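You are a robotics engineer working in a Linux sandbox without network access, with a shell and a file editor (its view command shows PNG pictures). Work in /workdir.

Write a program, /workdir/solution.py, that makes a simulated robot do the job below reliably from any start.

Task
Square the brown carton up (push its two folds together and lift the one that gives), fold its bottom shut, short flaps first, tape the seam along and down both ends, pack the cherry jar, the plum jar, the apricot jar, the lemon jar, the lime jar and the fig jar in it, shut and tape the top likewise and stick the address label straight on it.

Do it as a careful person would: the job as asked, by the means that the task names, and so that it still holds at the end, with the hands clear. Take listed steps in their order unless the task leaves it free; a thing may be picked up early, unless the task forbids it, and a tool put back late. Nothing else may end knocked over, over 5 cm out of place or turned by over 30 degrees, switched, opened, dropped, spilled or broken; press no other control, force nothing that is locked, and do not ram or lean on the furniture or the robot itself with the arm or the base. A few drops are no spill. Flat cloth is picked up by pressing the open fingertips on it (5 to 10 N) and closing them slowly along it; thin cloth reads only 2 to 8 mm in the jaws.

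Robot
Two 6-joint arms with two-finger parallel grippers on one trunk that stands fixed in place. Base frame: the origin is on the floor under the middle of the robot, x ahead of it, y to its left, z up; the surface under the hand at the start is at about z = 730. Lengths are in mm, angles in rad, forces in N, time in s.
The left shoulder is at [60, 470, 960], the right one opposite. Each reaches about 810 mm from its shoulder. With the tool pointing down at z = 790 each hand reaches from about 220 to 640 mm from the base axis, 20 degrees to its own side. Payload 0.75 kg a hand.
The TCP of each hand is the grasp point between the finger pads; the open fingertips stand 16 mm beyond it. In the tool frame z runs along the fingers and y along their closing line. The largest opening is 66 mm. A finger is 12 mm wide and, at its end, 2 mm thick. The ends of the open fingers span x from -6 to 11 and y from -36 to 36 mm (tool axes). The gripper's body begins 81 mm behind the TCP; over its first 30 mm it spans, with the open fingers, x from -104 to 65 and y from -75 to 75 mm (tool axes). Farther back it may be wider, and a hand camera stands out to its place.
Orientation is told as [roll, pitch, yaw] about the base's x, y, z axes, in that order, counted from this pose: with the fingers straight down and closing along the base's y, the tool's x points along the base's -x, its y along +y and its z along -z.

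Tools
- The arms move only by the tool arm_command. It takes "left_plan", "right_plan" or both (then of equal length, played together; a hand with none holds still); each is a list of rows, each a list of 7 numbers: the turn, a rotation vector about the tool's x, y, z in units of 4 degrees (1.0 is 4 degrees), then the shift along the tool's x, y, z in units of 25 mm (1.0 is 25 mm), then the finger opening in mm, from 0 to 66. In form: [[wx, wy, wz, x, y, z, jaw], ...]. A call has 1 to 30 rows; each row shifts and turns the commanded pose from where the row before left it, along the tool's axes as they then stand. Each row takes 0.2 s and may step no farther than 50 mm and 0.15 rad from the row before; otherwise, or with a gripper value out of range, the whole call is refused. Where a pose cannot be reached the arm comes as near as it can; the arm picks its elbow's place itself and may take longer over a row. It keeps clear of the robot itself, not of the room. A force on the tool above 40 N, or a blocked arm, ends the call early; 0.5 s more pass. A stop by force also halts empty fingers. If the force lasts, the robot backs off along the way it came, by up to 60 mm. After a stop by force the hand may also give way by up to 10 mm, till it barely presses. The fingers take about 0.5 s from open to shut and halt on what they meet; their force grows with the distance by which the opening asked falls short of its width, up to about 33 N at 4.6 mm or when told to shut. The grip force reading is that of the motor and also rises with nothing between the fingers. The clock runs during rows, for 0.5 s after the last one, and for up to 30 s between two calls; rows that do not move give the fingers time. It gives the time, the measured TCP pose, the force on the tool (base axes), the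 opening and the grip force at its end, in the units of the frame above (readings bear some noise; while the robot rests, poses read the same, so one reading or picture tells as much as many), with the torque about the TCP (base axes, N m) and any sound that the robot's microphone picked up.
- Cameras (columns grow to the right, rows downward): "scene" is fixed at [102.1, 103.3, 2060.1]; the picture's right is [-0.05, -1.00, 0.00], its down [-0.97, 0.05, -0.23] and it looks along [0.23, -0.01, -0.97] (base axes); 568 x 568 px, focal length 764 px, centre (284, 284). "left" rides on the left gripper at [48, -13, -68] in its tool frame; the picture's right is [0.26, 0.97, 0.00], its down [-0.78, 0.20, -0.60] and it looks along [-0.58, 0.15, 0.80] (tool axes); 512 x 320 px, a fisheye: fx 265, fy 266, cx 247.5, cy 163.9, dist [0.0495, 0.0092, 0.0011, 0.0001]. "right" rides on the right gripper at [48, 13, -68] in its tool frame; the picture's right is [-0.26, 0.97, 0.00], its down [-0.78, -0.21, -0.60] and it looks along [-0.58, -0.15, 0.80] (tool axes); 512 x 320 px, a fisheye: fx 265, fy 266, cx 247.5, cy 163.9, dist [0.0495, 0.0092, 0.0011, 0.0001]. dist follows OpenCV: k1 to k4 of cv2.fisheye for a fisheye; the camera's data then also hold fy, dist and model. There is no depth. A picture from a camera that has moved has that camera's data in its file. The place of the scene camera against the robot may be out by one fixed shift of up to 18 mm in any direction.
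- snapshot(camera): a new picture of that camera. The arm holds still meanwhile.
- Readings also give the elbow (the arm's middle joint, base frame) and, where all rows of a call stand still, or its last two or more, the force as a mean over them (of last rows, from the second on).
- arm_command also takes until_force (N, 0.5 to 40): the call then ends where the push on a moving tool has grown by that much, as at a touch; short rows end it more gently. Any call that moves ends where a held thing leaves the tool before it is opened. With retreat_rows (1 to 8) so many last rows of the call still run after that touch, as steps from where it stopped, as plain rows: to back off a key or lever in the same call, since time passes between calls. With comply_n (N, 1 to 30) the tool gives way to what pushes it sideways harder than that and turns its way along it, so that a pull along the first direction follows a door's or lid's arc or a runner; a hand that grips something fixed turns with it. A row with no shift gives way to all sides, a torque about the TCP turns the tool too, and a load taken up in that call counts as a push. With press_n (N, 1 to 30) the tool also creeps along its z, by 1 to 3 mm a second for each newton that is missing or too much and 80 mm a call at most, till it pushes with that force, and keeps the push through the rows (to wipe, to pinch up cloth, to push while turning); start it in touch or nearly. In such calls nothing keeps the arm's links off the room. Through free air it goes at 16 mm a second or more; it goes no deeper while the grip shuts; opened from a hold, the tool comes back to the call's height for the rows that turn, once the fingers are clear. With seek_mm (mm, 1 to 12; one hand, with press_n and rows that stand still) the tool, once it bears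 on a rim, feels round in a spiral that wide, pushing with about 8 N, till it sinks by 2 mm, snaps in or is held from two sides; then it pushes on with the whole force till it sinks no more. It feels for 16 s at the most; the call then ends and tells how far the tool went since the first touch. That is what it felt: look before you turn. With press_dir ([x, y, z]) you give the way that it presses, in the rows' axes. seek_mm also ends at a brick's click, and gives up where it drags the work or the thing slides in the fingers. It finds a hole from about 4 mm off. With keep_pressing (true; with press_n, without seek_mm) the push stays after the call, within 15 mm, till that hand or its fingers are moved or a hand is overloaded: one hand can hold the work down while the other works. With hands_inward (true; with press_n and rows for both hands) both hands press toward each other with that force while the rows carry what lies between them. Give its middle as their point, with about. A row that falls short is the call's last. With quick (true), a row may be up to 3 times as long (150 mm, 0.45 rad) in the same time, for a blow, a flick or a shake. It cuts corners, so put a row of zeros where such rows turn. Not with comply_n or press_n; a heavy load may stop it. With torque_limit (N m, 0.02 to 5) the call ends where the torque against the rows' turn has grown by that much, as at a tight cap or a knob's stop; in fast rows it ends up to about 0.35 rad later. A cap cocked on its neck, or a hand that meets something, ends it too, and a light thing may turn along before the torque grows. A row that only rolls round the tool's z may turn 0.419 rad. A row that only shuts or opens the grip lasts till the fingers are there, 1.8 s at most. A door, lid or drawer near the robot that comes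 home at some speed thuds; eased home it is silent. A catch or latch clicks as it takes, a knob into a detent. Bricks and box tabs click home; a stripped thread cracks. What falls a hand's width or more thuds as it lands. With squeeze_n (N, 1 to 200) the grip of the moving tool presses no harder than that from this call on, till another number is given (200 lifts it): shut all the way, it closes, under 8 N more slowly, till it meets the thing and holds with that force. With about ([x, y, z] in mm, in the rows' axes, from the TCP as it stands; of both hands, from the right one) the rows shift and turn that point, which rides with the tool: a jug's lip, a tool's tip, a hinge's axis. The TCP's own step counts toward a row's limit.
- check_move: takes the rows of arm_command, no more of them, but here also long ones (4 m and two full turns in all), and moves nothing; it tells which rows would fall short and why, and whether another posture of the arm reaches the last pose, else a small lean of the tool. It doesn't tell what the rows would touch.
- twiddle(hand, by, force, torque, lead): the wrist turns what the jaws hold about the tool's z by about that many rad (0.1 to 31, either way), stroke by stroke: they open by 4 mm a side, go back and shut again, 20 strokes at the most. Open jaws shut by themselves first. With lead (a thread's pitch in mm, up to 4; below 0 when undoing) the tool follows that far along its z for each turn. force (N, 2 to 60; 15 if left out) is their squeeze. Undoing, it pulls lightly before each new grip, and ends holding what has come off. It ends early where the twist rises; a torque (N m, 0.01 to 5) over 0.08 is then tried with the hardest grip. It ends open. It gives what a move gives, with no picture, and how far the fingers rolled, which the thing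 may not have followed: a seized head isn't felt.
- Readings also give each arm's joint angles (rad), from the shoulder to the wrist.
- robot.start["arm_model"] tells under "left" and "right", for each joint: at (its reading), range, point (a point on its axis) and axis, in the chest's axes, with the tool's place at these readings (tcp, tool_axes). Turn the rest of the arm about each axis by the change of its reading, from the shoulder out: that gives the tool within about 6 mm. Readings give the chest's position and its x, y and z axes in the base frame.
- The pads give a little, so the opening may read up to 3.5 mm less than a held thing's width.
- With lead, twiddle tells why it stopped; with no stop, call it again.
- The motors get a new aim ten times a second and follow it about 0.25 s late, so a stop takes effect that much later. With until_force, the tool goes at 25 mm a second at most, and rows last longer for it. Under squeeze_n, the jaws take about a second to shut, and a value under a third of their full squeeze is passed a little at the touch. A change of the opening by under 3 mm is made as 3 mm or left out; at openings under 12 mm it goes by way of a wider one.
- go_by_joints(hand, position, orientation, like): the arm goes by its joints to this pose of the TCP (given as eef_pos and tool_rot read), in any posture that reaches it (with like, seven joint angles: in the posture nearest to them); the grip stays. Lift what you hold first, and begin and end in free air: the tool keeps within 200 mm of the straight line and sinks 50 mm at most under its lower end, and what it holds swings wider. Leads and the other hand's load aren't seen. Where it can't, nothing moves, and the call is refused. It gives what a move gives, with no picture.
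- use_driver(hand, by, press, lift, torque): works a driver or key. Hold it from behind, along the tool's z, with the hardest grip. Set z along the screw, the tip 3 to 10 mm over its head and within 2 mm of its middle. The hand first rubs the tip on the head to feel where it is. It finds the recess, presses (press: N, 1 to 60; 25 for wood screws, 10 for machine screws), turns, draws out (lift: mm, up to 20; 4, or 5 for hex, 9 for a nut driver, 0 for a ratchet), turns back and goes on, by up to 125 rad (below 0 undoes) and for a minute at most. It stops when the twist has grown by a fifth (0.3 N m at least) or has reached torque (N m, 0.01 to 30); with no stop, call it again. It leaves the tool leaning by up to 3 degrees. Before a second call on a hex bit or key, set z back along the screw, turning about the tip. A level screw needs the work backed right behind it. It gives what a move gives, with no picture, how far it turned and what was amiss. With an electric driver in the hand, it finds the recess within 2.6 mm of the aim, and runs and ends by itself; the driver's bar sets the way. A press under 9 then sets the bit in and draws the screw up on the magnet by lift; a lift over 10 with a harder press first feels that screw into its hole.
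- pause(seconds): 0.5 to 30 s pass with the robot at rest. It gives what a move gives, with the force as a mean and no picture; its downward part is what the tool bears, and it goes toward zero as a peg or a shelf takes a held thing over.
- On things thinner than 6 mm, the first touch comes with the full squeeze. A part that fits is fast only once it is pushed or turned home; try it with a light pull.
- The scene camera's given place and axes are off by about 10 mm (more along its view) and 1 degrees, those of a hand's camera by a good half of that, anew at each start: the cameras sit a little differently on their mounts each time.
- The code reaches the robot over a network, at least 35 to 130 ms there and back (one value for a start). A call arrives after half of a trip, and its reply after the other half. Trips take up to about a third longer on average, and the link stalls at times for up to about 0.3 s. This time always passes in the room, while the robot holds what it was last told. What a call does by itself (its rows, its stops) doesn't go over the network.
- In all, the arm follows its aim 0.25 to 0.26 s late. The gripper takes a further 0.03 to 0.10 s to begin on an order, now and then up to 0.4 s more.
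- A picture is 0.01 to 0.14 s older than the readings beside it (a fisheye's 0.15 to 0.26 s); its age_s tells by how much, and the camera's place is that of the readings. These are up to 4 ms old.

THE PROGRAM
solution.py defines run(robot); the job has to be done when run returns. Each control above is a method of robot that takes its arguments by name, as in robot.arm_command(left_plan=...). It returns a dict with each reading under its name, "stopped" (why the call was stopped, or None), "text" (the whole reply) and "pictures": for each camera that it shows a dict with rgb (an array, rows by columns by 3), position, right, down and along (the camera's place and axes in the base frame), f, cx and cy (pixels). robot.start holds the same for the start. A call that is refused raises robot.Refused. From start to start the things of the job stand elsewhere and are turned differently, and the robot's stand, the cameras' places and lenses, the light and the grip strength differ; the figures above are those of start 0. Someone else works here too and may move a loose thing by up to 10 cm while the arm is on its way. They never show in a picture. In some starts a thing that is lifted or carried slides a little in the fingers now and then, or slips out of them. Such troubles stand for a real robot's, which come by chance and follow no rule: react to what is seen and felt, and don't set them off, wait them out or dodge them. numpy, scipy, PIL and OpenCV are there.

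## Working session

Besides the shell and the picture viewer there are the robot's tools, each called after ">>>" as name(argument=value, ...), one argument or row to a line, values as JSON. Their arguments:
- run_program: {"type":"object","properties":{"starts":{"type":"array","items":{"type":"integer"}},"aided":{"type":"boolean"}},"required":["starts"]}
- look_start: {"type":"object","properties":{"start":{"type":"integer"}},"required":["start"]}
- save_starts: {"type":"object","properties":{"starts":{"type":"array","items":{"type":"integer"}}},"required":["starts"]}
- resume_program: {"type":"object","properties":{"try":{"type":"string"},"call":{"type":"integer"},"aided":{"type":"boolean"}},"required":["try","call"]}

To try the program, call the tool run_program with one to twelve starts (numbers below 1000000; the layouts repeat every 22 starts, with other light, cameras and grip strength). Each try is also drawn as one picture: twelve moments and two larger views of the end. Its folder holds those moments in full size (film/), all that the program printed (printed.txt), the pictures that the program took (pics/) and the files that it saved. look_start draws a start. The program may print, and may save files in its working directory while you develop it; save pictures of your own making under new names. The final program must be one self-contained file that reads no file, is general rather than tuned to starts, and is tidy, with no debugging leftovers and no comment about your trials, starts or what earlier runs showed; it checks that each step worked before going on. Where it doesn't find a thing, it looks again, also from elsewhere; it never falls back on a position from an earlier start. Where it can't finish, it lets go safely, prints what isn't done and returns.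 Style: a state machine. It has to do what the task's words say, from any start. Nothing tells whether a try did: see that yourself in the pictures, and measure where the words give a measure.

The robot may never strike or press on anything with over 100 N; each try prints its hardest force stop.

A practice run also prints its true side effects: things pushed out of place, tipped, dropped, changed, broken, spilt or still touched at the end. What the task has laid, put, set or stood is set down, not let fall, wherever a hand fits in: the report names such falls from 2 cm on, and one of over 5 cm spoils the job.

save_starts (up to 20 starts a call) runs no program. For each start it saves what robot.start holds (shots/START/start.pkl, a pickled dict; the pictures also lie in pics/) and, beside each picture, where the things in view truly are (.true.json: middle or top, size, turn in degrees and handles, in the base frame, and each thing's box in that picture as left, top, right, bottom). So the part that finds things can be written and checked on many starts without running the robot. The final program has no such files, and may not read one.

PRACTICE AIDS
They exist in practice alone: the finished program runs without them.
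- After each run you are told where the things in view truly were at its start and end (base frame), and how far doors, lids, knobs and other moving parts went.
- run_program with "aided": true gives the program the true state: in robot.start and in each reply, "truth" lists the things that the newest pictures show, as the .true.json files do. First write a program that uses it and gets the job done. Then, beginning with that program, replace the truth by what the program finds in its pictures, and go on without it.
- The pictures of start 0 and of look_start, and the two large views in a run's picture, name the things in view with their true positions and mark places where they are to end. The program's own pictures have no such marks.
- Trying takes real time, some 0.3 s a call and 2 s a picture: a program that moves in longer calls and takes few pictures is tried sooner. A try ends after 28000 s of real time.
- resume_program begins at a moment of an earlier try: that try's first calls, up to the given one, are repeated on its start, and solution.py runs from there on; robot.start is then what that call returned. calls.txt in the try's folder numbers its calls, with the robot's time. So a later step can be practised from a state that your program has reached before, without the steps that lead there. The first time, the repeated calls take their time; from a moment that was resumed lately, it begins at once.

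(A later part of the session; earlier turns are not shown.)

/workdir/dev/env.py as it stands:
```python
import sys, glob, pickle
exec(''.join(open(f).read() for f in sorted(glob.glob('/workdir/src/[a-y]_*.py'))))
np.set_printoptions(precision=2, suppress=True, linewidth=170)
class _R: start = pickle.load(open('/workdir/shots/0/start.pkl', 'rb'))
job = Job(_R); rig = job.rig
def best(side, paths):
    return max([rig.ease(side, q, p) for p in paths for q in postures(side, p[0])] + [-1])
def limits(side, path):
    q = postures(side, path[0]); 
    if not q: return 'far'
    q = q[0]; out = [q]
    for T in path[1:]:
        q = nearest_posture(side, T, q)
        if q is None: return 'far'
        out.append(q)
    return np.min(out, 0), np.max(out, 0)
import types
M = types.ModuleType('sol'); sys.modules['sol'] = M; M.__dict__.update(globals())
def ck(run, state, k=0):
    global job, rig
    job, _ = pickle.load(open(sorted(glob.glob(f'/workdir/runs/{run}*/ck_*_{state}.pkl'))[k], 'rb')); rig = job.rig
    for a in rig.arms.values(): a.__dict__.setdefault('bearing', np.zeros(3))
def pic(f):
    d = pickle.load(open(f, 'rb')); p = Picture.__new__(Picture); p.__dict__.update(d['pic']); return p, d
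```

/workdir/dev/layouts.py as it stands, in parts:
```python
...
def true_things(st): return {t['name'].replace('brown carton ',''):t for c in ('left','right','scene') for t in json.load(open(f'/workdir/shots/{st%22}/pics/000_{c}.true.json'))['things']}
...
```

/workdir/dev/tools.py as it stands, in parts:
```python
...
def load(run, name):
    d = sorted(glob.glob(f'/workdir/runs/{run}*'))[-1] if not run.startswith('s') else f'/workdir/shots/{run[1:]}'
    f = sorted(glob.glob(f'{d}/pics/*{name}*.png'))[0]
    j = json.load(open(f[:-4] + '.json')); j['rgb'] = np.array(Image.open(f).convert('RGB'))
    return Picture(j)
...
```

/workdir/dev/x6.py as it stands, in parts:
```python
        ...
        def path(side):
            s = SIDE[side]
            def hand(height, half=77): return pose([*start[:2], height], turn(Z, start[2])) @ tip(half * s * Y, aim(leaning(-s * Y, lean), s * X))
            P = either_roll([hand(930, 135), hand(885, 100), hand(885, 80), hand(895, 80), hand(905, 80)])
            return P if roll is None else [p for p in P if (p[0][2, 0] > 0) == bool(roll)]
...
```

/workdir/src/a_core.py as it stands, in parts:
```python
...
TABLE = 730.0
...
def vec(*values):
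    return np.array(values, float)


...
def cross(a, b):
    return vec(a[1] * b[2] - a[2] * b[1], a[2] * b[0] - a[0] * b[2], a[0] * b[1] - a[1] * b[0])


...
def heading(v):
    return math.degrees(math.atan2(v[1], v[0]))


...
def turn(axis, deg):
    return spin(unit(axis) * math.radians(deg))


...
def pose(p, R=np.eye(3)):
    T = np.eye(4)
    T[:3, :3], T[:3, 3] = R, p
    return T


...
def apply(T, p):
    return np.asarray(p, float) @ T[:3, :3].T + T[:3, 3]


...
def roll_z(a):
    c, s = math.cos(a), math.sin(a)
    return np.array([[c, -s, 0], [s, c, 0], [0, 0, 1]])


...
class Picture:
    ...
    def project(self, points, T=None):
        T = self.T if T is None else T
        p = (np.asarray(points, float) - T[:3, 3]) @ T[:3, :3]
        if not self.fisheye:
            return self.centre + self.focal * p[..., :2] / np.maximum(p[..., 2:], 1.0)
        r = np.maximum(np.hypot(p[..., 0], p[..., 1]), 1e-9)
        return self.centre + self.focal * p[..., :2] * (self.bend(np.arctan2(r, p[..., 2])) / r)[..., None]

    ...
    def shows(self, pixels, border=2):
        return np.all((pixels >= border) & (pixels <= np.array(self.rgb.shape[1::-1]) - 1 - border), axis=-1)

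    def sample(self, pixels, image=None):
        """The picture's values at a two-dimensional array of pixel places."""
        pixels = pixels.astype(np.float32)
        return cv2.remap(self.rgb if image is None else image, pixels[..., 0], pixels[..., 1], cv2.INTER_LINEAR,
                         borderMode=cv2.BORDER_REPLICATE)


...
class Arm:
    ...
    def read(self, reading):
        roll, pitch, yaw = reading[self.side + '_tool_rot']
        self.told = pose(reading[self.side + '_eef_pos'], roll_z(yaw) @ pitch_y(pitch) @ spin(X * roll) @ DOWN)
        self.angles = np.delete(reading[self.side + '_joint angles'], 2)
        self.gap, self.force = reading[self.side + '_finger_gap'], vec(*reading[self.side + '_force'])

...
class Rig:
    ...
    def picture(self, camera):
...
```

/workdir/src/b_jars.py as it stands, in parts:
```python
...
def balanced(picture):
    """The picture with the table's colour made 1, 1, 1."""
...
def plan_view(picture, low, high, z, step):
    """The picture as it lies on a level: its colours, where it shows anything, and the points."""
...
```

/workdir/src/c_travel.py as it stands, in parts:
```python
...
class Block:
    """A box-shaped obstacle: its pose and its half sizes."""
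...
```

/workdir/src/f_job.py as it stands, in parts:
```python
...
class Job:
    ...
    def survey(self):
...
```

View /workdir/v/a.png

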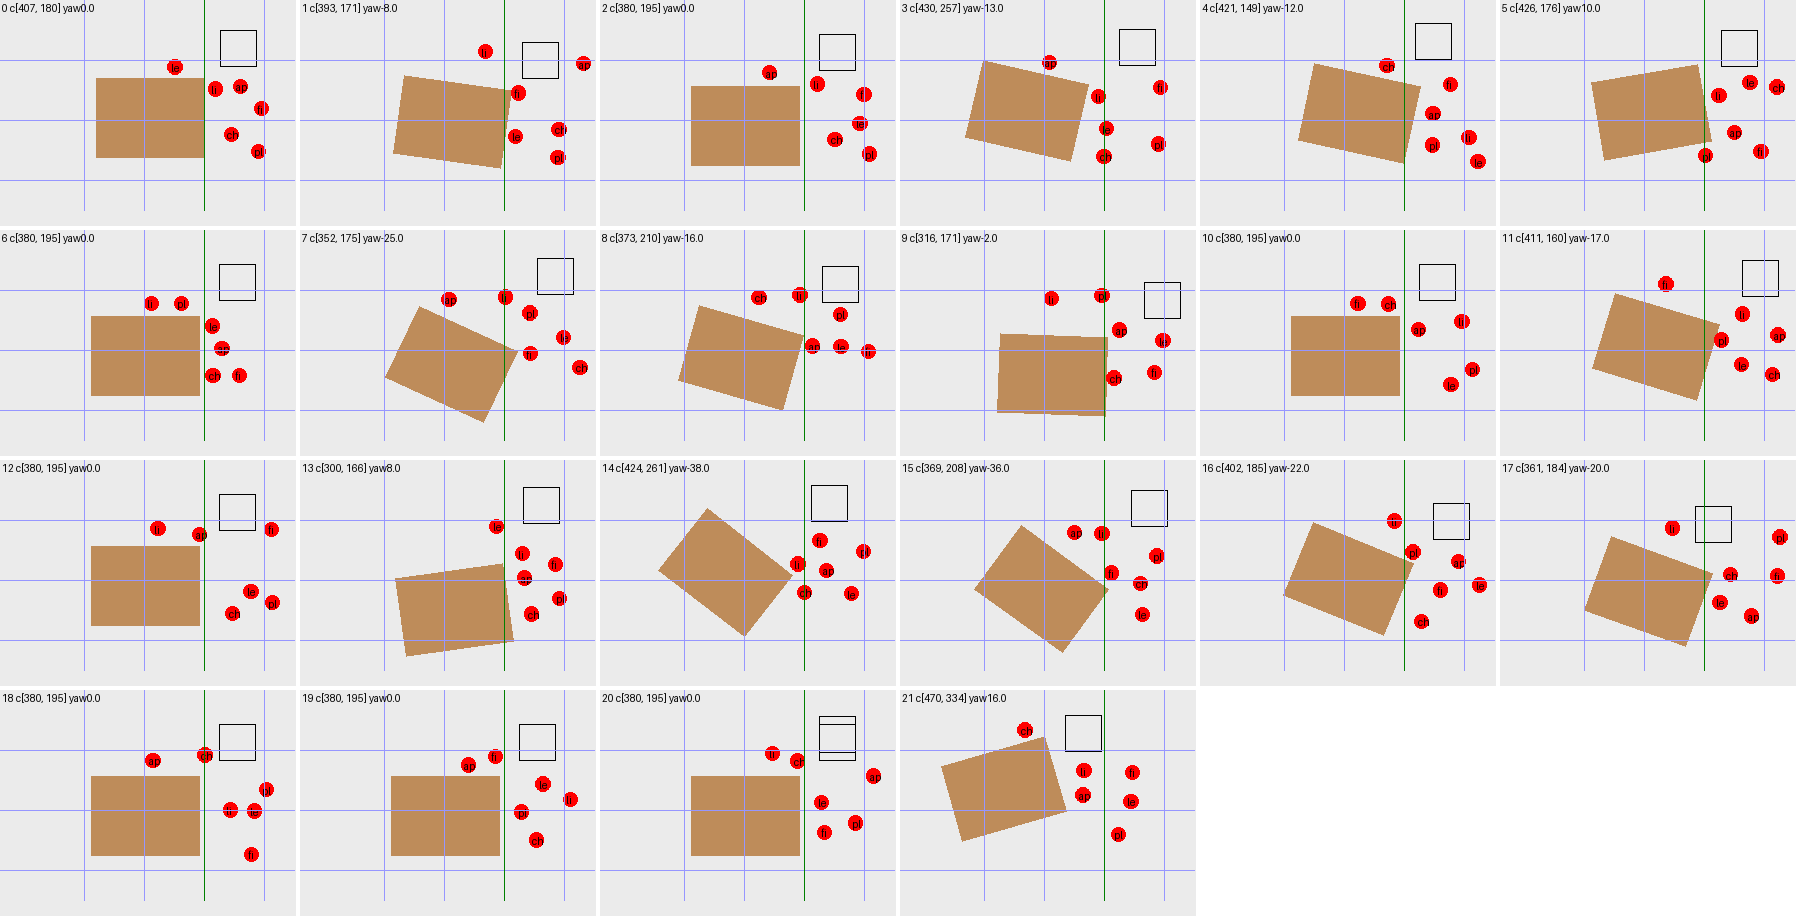

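```bash
cd /workdir; cat > dev/g5.py <<'E'
exec(open('/workdir/dev/env.py').read())
from layouts import true_things
print(true_things(0)['address label'])
print([k for k in true_things(0)])
ims=[]
for st in (0,21):
    P,truth,LOG=pickle.load(open(f'runs/040_start{st}/survey.pkl','rb'))
    c=np.array(true_things(st)['address label']['centre'])
    L=[]
    for d in P:
        p=Picture.__new__(Picture); p.__dict__.update(d); px=p.project(c)
        if p.shows(px,25):
            dist=np.linalg.norm(p.T[:3,3]-c); r=int(p.focal[0]*130/dist)
            im=cv2.getRectSubPix(p.rgb,(2*r,2*r),tuple(px.astype(float))); L.append((dist/p.focal[0],cv2.resize(im,(400,400),interpolation=cv2.INTER_CUBIC)))
    ims.append(np.hstack([im for _,im in sorted(L,key=lambda t:t[0])[:4]]))
cv2.imwrite('v/a.png',np.vstack(ims)[...,::-1])
E
cd dev; timeout 100 python3 -c "
import os; os.chdir('/workdir'); import sys; sys.path.insert(0,'dev'); exec(open('dev/g5.py').read())"
```

```text
{'name': 'address label', 'centre': [624.0, -114.0, 805.0], 'size': [76.0, 114.0, 0.0], 'yaw': -76.0, 'tilt': 0, 'foot_top_z': [804.0, 806.0], 'box': [366, 111, 429, 182]}
['cherry jar', 'inside', 'plum jar', 'apricot jar', 'lemon jar', 'lime jar', 'fig jar', 'address label', 'back wall', 'back bottom flap', 'right wall', 'right bottom flap', 'back top flap', 'left wall', 'front bottom flap', 'left bottom flap']
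```

View /workdir/v/a.png

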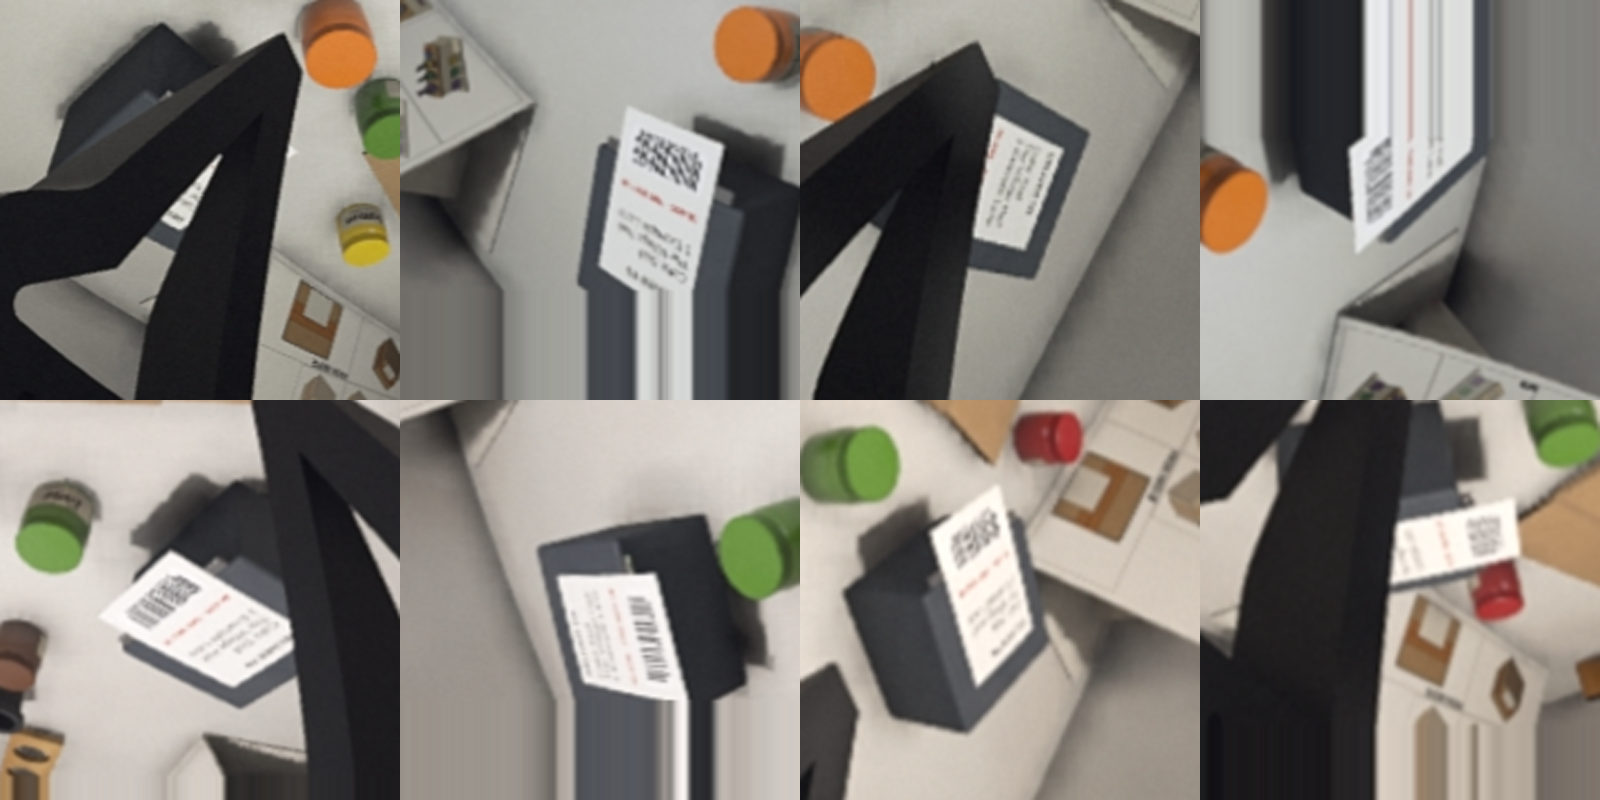

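```bash
cd /workdir; cat > dev/g6.py <<'E'
exec(open('/workdir/dev/env.py').read())
sys.path.insert(0,'dev')
from layouts import true_things
ims=[]
for st in (0,2,3,5):
    S=pickle.load(open(f'shots/{st}/start.pkl','rb')); p=Picture('scene',S['pictures']['scene']); t=true_things(st)['address label']
    F=pose(t['centre'],turn(Z,t['yaw']+90))
    a,b=np.meshgrid(np.arange(130,-130,-0.65),np.arange(130,-130,-0.65),indexing='ij')
    im=p.sample(p.project(apply(F,np.stack([a,b,0*a],-1))))
    for k in range(-120,121,20):
        i=int((130-k)/0.65); im[i,::4]=(255,0,0); im[::4,i]=(255,0,0)
    ims.append(im)
L=[]
for st in (0,2,3,5):
    S=pickle.load(open(f'shots/{st}/start.pkl','rb')); p=Picture('scene',S['pictures']['scene'])
    a,b=np.meshgrid(np.arange(900,560,-0.85),np.arange(480,140,-0.85),indexing='ij')
    L.append(p.sample(p.project(np.stack([a,b-80,0*a+730],-1)))[:400,:400])
cv2.imwrite('v/a.png',np.vstack([np.hstack(ims),np.hstack(L)])[...,::-1])
E
timeout 100 python3 dev/g6.py
```

```text
(no output)
```

View /workdir/v/a.png

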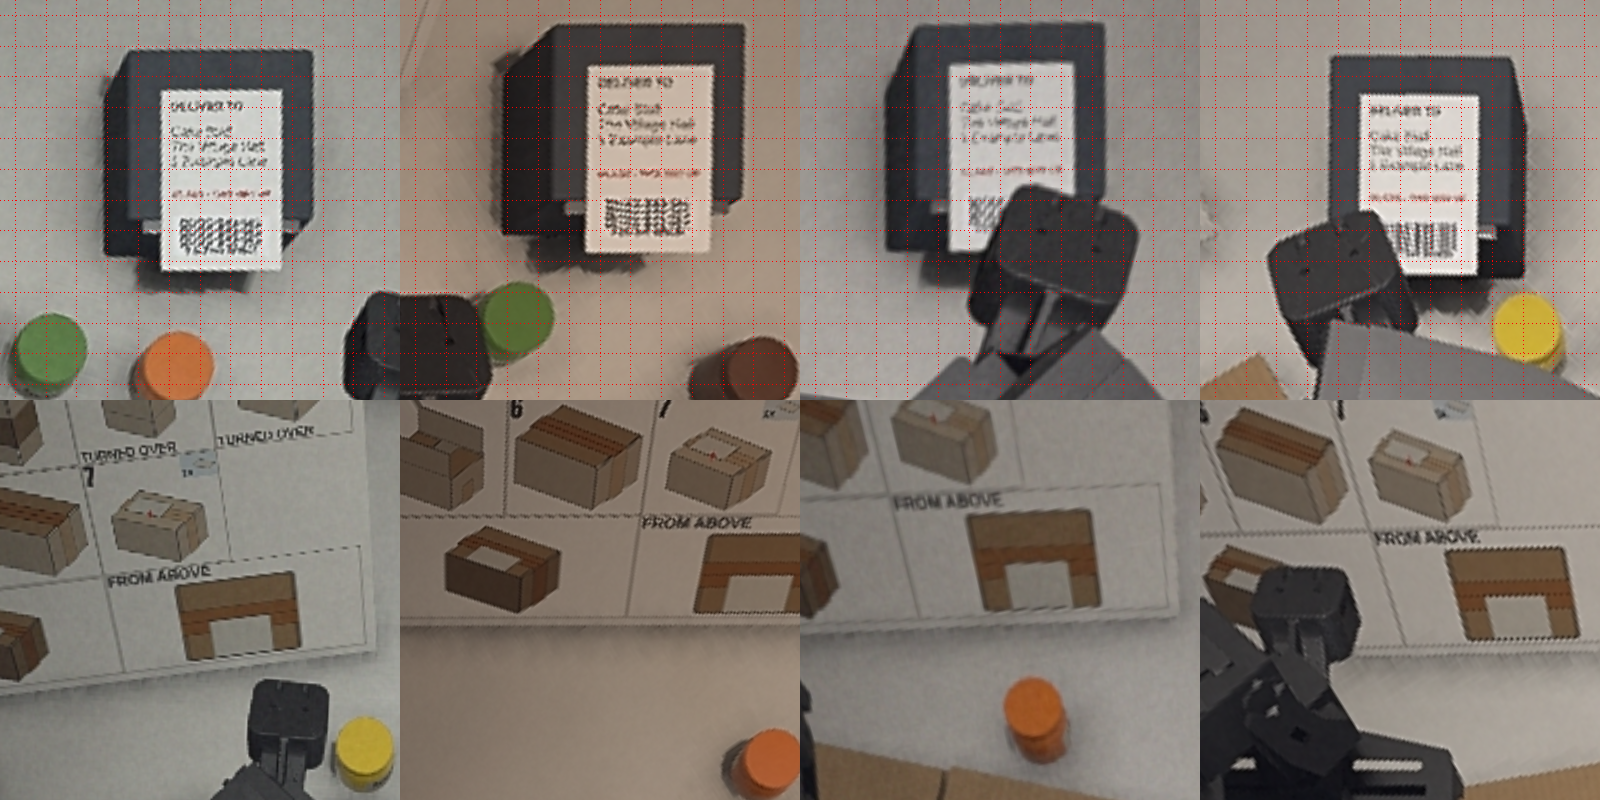

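```bash
cd /workdir; cat dev/t_plan.py dev/dry_stubs.py; cat > src/e_label.py <<'E'


# ---------------------------------------------------------------- the label
# Its frame is in its middle, x from the end that overhangs the feeder to the other one.

LABEL_HALF, LABEL_LEVEL = vec(57, 38), TABLE + 75


def feeder_blocks(label):
    """The feeder, and the end of the label that stands out from it."""
    return [Block(label @ pose([24, 0, -38]), [60, 61, 38]), Block(label, [*LABEL_HALF, 1])]


def spot_label(picture):
    """A first guess of the label's pose: a pale oblong with a dark frame round three of its sides; or None."""
    step, reach = 3.0, 29
    colours, shown, points = plan_view(picture, (360, -400), (840, 320), LABEL_LEVEL, step)
    light = np.where(shown, np.minimum(colours.min(2), 0.8), 0.4).astype(np.float32)
    grid = np.stack(np.meshgrid(*[np.arange(-reach, reach + 1) * step] * 2, [0], indexing='ij'), -1)[:, :, 0]
    best = 0.4, None
    for yaw in range(-48, 49, 4):
        a, b, _ = np.moveaxis(grid @ turn(Z, yaw), -1, 0)
        inside = (np.abs(a) < LABEL_HALF[0] - 1) & (np.abs(b) < LABEL_HALF[1] - 1) & (a > -20)
        frame = (-20 < a) & (a < 78) & (np.abs(b) < 56) & ((a > LABEL_HALF[0] + 1) | (np.abs(b) > LABEL_HALF[1] + 1))
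        score = cv2.filter2D(light, -1, (inside / inside.sum() - frame / frame.sum()).astype(np.float32))
        if score.max() > best[0]:
            best = score.max(), pose(points[np.unravel_index(score.argmax(), score.shape)], turn(Z, yaw))
    return best[1]


def trace_label(picture, label, z=None):
    """Fit the label's edges near a guess of its pose. Gives its pose, or None if too little of them shows."""
    light = balanced(picture).min(2)
    spots = [(a, b) for a in np.linspace(-50, 50, 15) for b in (-38, 38)] + [(a, b) for a in (-57, 57) for b in np.linspace(-32, 32, 11)]
    spots = np.array([(a, b, 0) for a, b in spots])
    outward = np.sign(spots) * (np.abs(spots) == (*LABEL_HALF, 1))
    terms = np.column_stack([outward[:, :2], np.cross(spots, outward)[:, 2]])
    for reach in (12, 6, 4):
        offsets = np.linspace(-reach, reach, 41)
        pixels = picture.project(apply(label, spots[:, None] + outward[:, None] * offsets[:, None]))
        profile = cv2.GaussianBlur(picture.sample(pixels, light), (5, 1), 1.2)
        fall = -np.gradient(profile, axis=1) * (np.cumsum(np.maximum(np.diff(profile, prepend=0), 0)[:, ::-1], axis=1)[:, ::-1] < 0.15)
        peak = np.maximum(fall - 0.6 * fall.max(1, keepdims=True), 1e-9)
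        edge, seen = peak @ offsets / peak.sum(1), picture.shows(pixels[:, 20]) & (np.ptp(profile, axis=1) > 0.12)
        weight = seen.astype(float)
        for _ in range(8):
            fit = np.linalg.solve(terms.T * weight @ terms + np.diag([0.01, 0.01, 10]), terms.T * weight @ edge)
            miss = edge - terms @ fit
            weight = seen / (1 + (miss / 1.0) ** 2)
        label = label @ pose([*fit[:2], 0], roll_z(fit[2]))
    good = seen & (np.abs(miss) < 2)
    return label if good[:30].sum() > 14 and good[30:].sum() > 6 else None
E
cat > dev/t_label.py <<'E'
exec(open('/workdir/dev/env.py').read())
sys.path.insert(0,'dev')
from layouts import true_things
import time
for st in range(22):
    S=pickle.load(open(f'shots/{st}/start.pkl','rb')); p=Picture('scene',S['pictures']['scene']); t=true_things(st).get('address label')
    t0=time.time(); g=spot_label(p); f=None if g is None else trace_label(p,g)
    print(st, t and (t['centre'][:2], t['yaw']+90), None if g is None else (g[:2,3].round().tolist(), round(heading(g[:3,0]))), None if f is None else (f[:2,3].round().tolist(), round(heading(f[:3,0]),1)), round(time.time()-t0,1))
E
timeout 200 python3 dev/t_label.py
```

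```text
exec(open('/workdir/dev/env.py').read())
from PIL import Image, ImageDraw
W = Image.new('RGB', (5 * 385, 5 * 235))
for st in range(22):
    s = pickle.load(open(f'/workdir/shots/{st}/start.pkl', 'rb')); p = Picture('scene', s['pictures']['scene'])
    xs, ys = np.meshgrid(np.arange(800, 100, -3.), np.arange(750, -400, -3.), indexing='ij')
    px = p.project(np.stack([xs, ys, np.full(xs.shape, 750.)], -1)); im = p.sample(px) * p.shows(px)[..., None]
    im = Image.fromarray(im.astype(np.uint8)).point(lambda v: 255 * (v / 255) ** 0.7); d = ImageDraw.Draw(im)
    for x in (200, 400, 600): d.line([(0, (800 - x) / 3), (20, (800 - x) / 3)], fill='cyan')
    for y in (600, 400, 200, 0): d.line([((750 - y) / 3, 215), ((750 - y) / 3, 235)], fill='cyan')
    d.text((30, 2), f'{st} {p.T[:3,3].round().astype(int).tolist()} f{p.focal[0]:.0f} {p.rgb.shape[1]}', fill='yellow')
    W.paste(im, (385 * (st % 5), 235 * (st // 5)))
W.save('/workdir/v/a.png')
Job.find_jar = lambda self, name, side: self.jars[name]
def _spots(self):
    lab = true_things(st).get('address label', {'centre': [600, -100]})['centre']; lo = {21: -125, 3: -225, 14: -225}.get(st, -275); out = []
    for x in range(260, 610, 15):
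        for y in range(lo, 400, 15):
            p = vec(x, y, LID_LEVEL)
            if np.abs(p[:2] - lab[:2]).max() > 110 and np.max(np.abs(apply(inv(self.carton.middle), p))[:2] - FLAT_HALF[:2]) > 44: out.append(p)
    return out
Job.free_spots = _spots
_grip = Rig.grip
def _g(self, side, jaw, hold=0):
    _grip(self, side, 47 if jaw == 0 and self.state in ('make_room', 'pack') else jaw, hold)
Rig.grip = _g
Rig.touch_down = lambda self, *sides, reach=0: [6] * len(sides)
0 ([624.0, -114.0], 14.0) None None 0.1
1 ([583.0, -122.0], 0.0) None None 0.0
2 ([610.0, -110.0], 0.0) None None 0.0
3 ([626.0, -113.0], 19.0) None None 0.0
4 ([647.0, -99.0], -6.0) None None 0.0
5 ([622.0, -117.0], -20.0) None None 0.0
6 ([610.0, -110.0], 0.0) None None 0.0
7 ([629.0, -173.0], 9.0) None None 0.0
8 ([602.0, -122.0], 2.0) None None 0.0
9 ([549.0, -195.0], 12.0) None None 0.0
10 ([610.0, -110.0], 0.0) ([606.0, -112.0], 0) ([606.0, -113.0], 0.6) 0.1
11 ([625.0, -188.0], 3.0) None None 0.0
12 ([610.0, -110.0], 0.0) ([396.0, -394.0], 0) None 0.1
13 ([634.0, -125.0], -17.0) None None 0.0
14 ([640.0, -84.0], 9.0) None None 0.0
15 ([623.0, -150.0], -15.0) None None 0.0
16 ([580.0, -158.0], 3.0) None None 0.0
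17 ([571.0, -32.0], 0.0) None None 0.0
18 ([610.0, -110.0], 0.0) None None 0.0
19 ([610.0, -110.0], 0.0) None None 0.0
20 ([610.0, -110.0], 0.0) None None 0.0
21 ([639.0, 68.0], -19.0) None None 0.0
```

```bash
cd /workdir; cat > dev/g7.py <<'E'
exec(open('/workdir/dev/env.py').read())
ims=[]
for st in (0,1,2,4,7,14,17,21):
    S=pickle.load(open(f'shots/{st}/start.pkl','rb')); p=Picture('scene',S['pictures']['scene'])
    c,sh,pts=plan_view(p,(360,-400),(840,320),805,2.0); print(st,p.white, np.percentile(c.min(2),[5,50,99.5]))
    ims.append((np.clip(c[::-1,::-1]*sh[::-1,::-1,None],0,1.25)*204).astype(np.uint8))
cv2.imwrite('v/a.png',np.vstack([np.hstack(ims[:4]),np.hstack(ims[4:])])[...,::-1])
E
timeout 100 python3 dev/g7.py
```

```text
0 [153. 152. 146.] [0.23 0.92 1.4 ]
1 [143. 131. 115.] [0.18 0.93 1.48]
2 [148. 132. 117.] [0.23 0.93 1.4 ]
4 [154. 141. 131.] [0.21 0.92 1.36]
7 [140. 133. 123.] [0.25 0.91 1.36]
14 [158. 141. 128.] [0.2  0.72 1.52]
17 [171. 169. 162.] [0.25 0.95 1.34]
21 [140. 140. 137.] [0.19 0.95 1.4 ]
```

View /workdir/v/a.png

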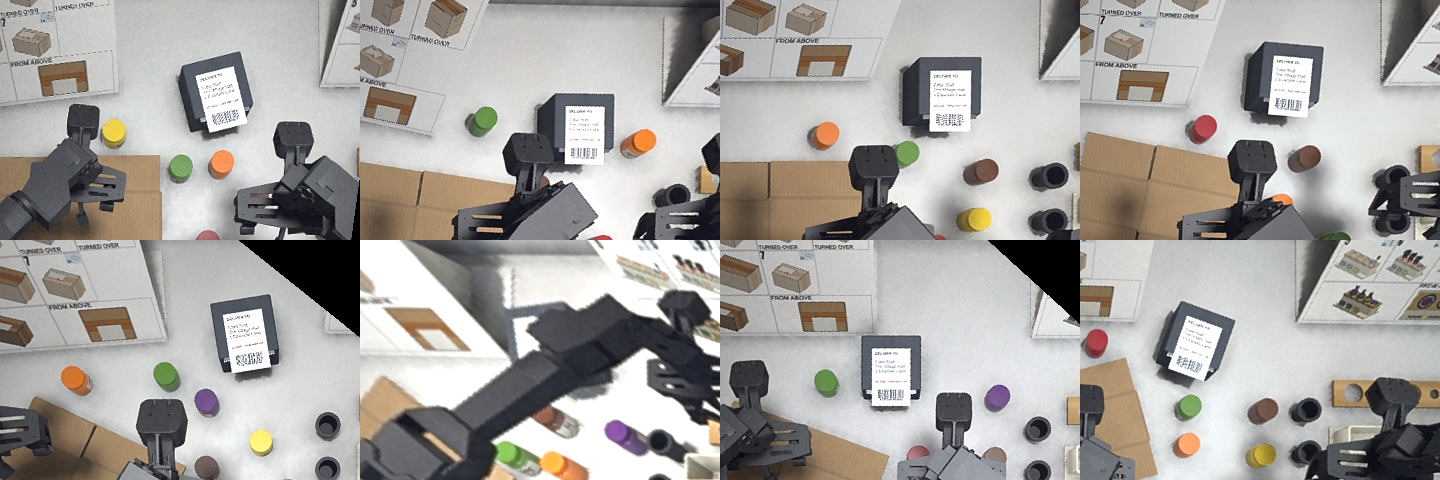

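```bash
cd /workdir; sed -i 's/np.where(shown, np.minimum(colours.min(2), 0.8), 0.4)/np.where(shown, np.clip(colours.min(2), 0.4, 1.3), 0.8)/; s/best = 0.4, None/best = 0.5, None/' src/e_label.py; timeout 200 python3 dev/t_label.py
```

```text
0 ([624.0, -114.0], 14.0) ([642.0, -124.0], 16) ([640.0, -124.0], 14.0) 0.1
1 ([583.0, -122.0], 0.0) ([570.0, -130.0], 0) ([568.0, -131.0], -1.0) 0.1
2 ([610.0, -110.0], 0.0) ([642.0, -142.0], 0) ([641.0, -140.0], 0.1) 0.1
3 ([626.0, -113.0], 19.0) ([660.0, -109.0], 20) ([658.0, -108.0], 19.3) 0.1
4 ([647.0, -99.0], -6.0) ([669.0, -103.0], -4) ([666.0, -102.0], -6.1) 0.1
5 ([622.0, -117.0], -20.0) ([630.0, -133.0], -20) ([628.0, -132.0], -20.5) 0.1
6 ([610.0, -110.0], 0.0) ([624.0, -127.0], 0) ([621.0, -127.0], -0.7) 0.1
7 ([629.0, -173.0], 9.0) ([639.0, -175.0], 8) None 0.1
8 ([602.0, -122.0], 2.0) ([630.0, -139.0], 0) ([630.0, -139.0], 3.1) 0.1
9 ([549.0, -195.0], 12.0) ([540.0, -193.0], 12) ([540.0, -195.0], 13.3) 0.1
10 ([610.0, -110.0], 0.0) ([606.0, -112.0], 0) ([606.0, -113.0], 0.6) 0.1
11 ([625.0, -188.0], 3.0) ([633.0, -184.0], 4) ([633.0, -184.0], 4.1) 0.1
12 ([610.0, -110.0], 0.0) ([651.0, -130.0], 0) ([651.0, -129.0], -2.5) 0.1
13 ([634.0, -125.0], -17.0) ([672.0, -139.0], -16) ([671.0, -139.0], -14.9) 0.1
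14 ([640.0, -84.0], 9.0) ([429.0, -34.0], 40) None 0.1
15 ([623.0, -150.0], -15.0) ([651.0, -175.0], -16) ([649.0, -174.0], -15.4) 0.1
16 ([580.0, -158.0], 3.0) ([609.0, -184.0], 0) ([608.0, -181.0], 2.6) 0.1
17 ([571.0, -32.0], 0.0) ([564.0, -22.0], 0) ([565.0, -23.0], 0.0) 0.1
18 ([610.0, -110.0], 0.0) ([612.0, -100.0], 0) ([610.0, -99.0], 0.7) 0.1
19 ([610.0, -110.0], 0.0) ([627.0, -124.0], 0) ([625.0, -124.0], 0.3) 0.1
20 ([610.0, -110.0], 0.0) ([615.0, -127.0], 0) ([612.0, -126.0], -1.1) 0.1
21 ([639.0, 68.0], -19.0) ([621.0, 89.0], -20) ([622.0, 88.0], -19.9) 0.1
```

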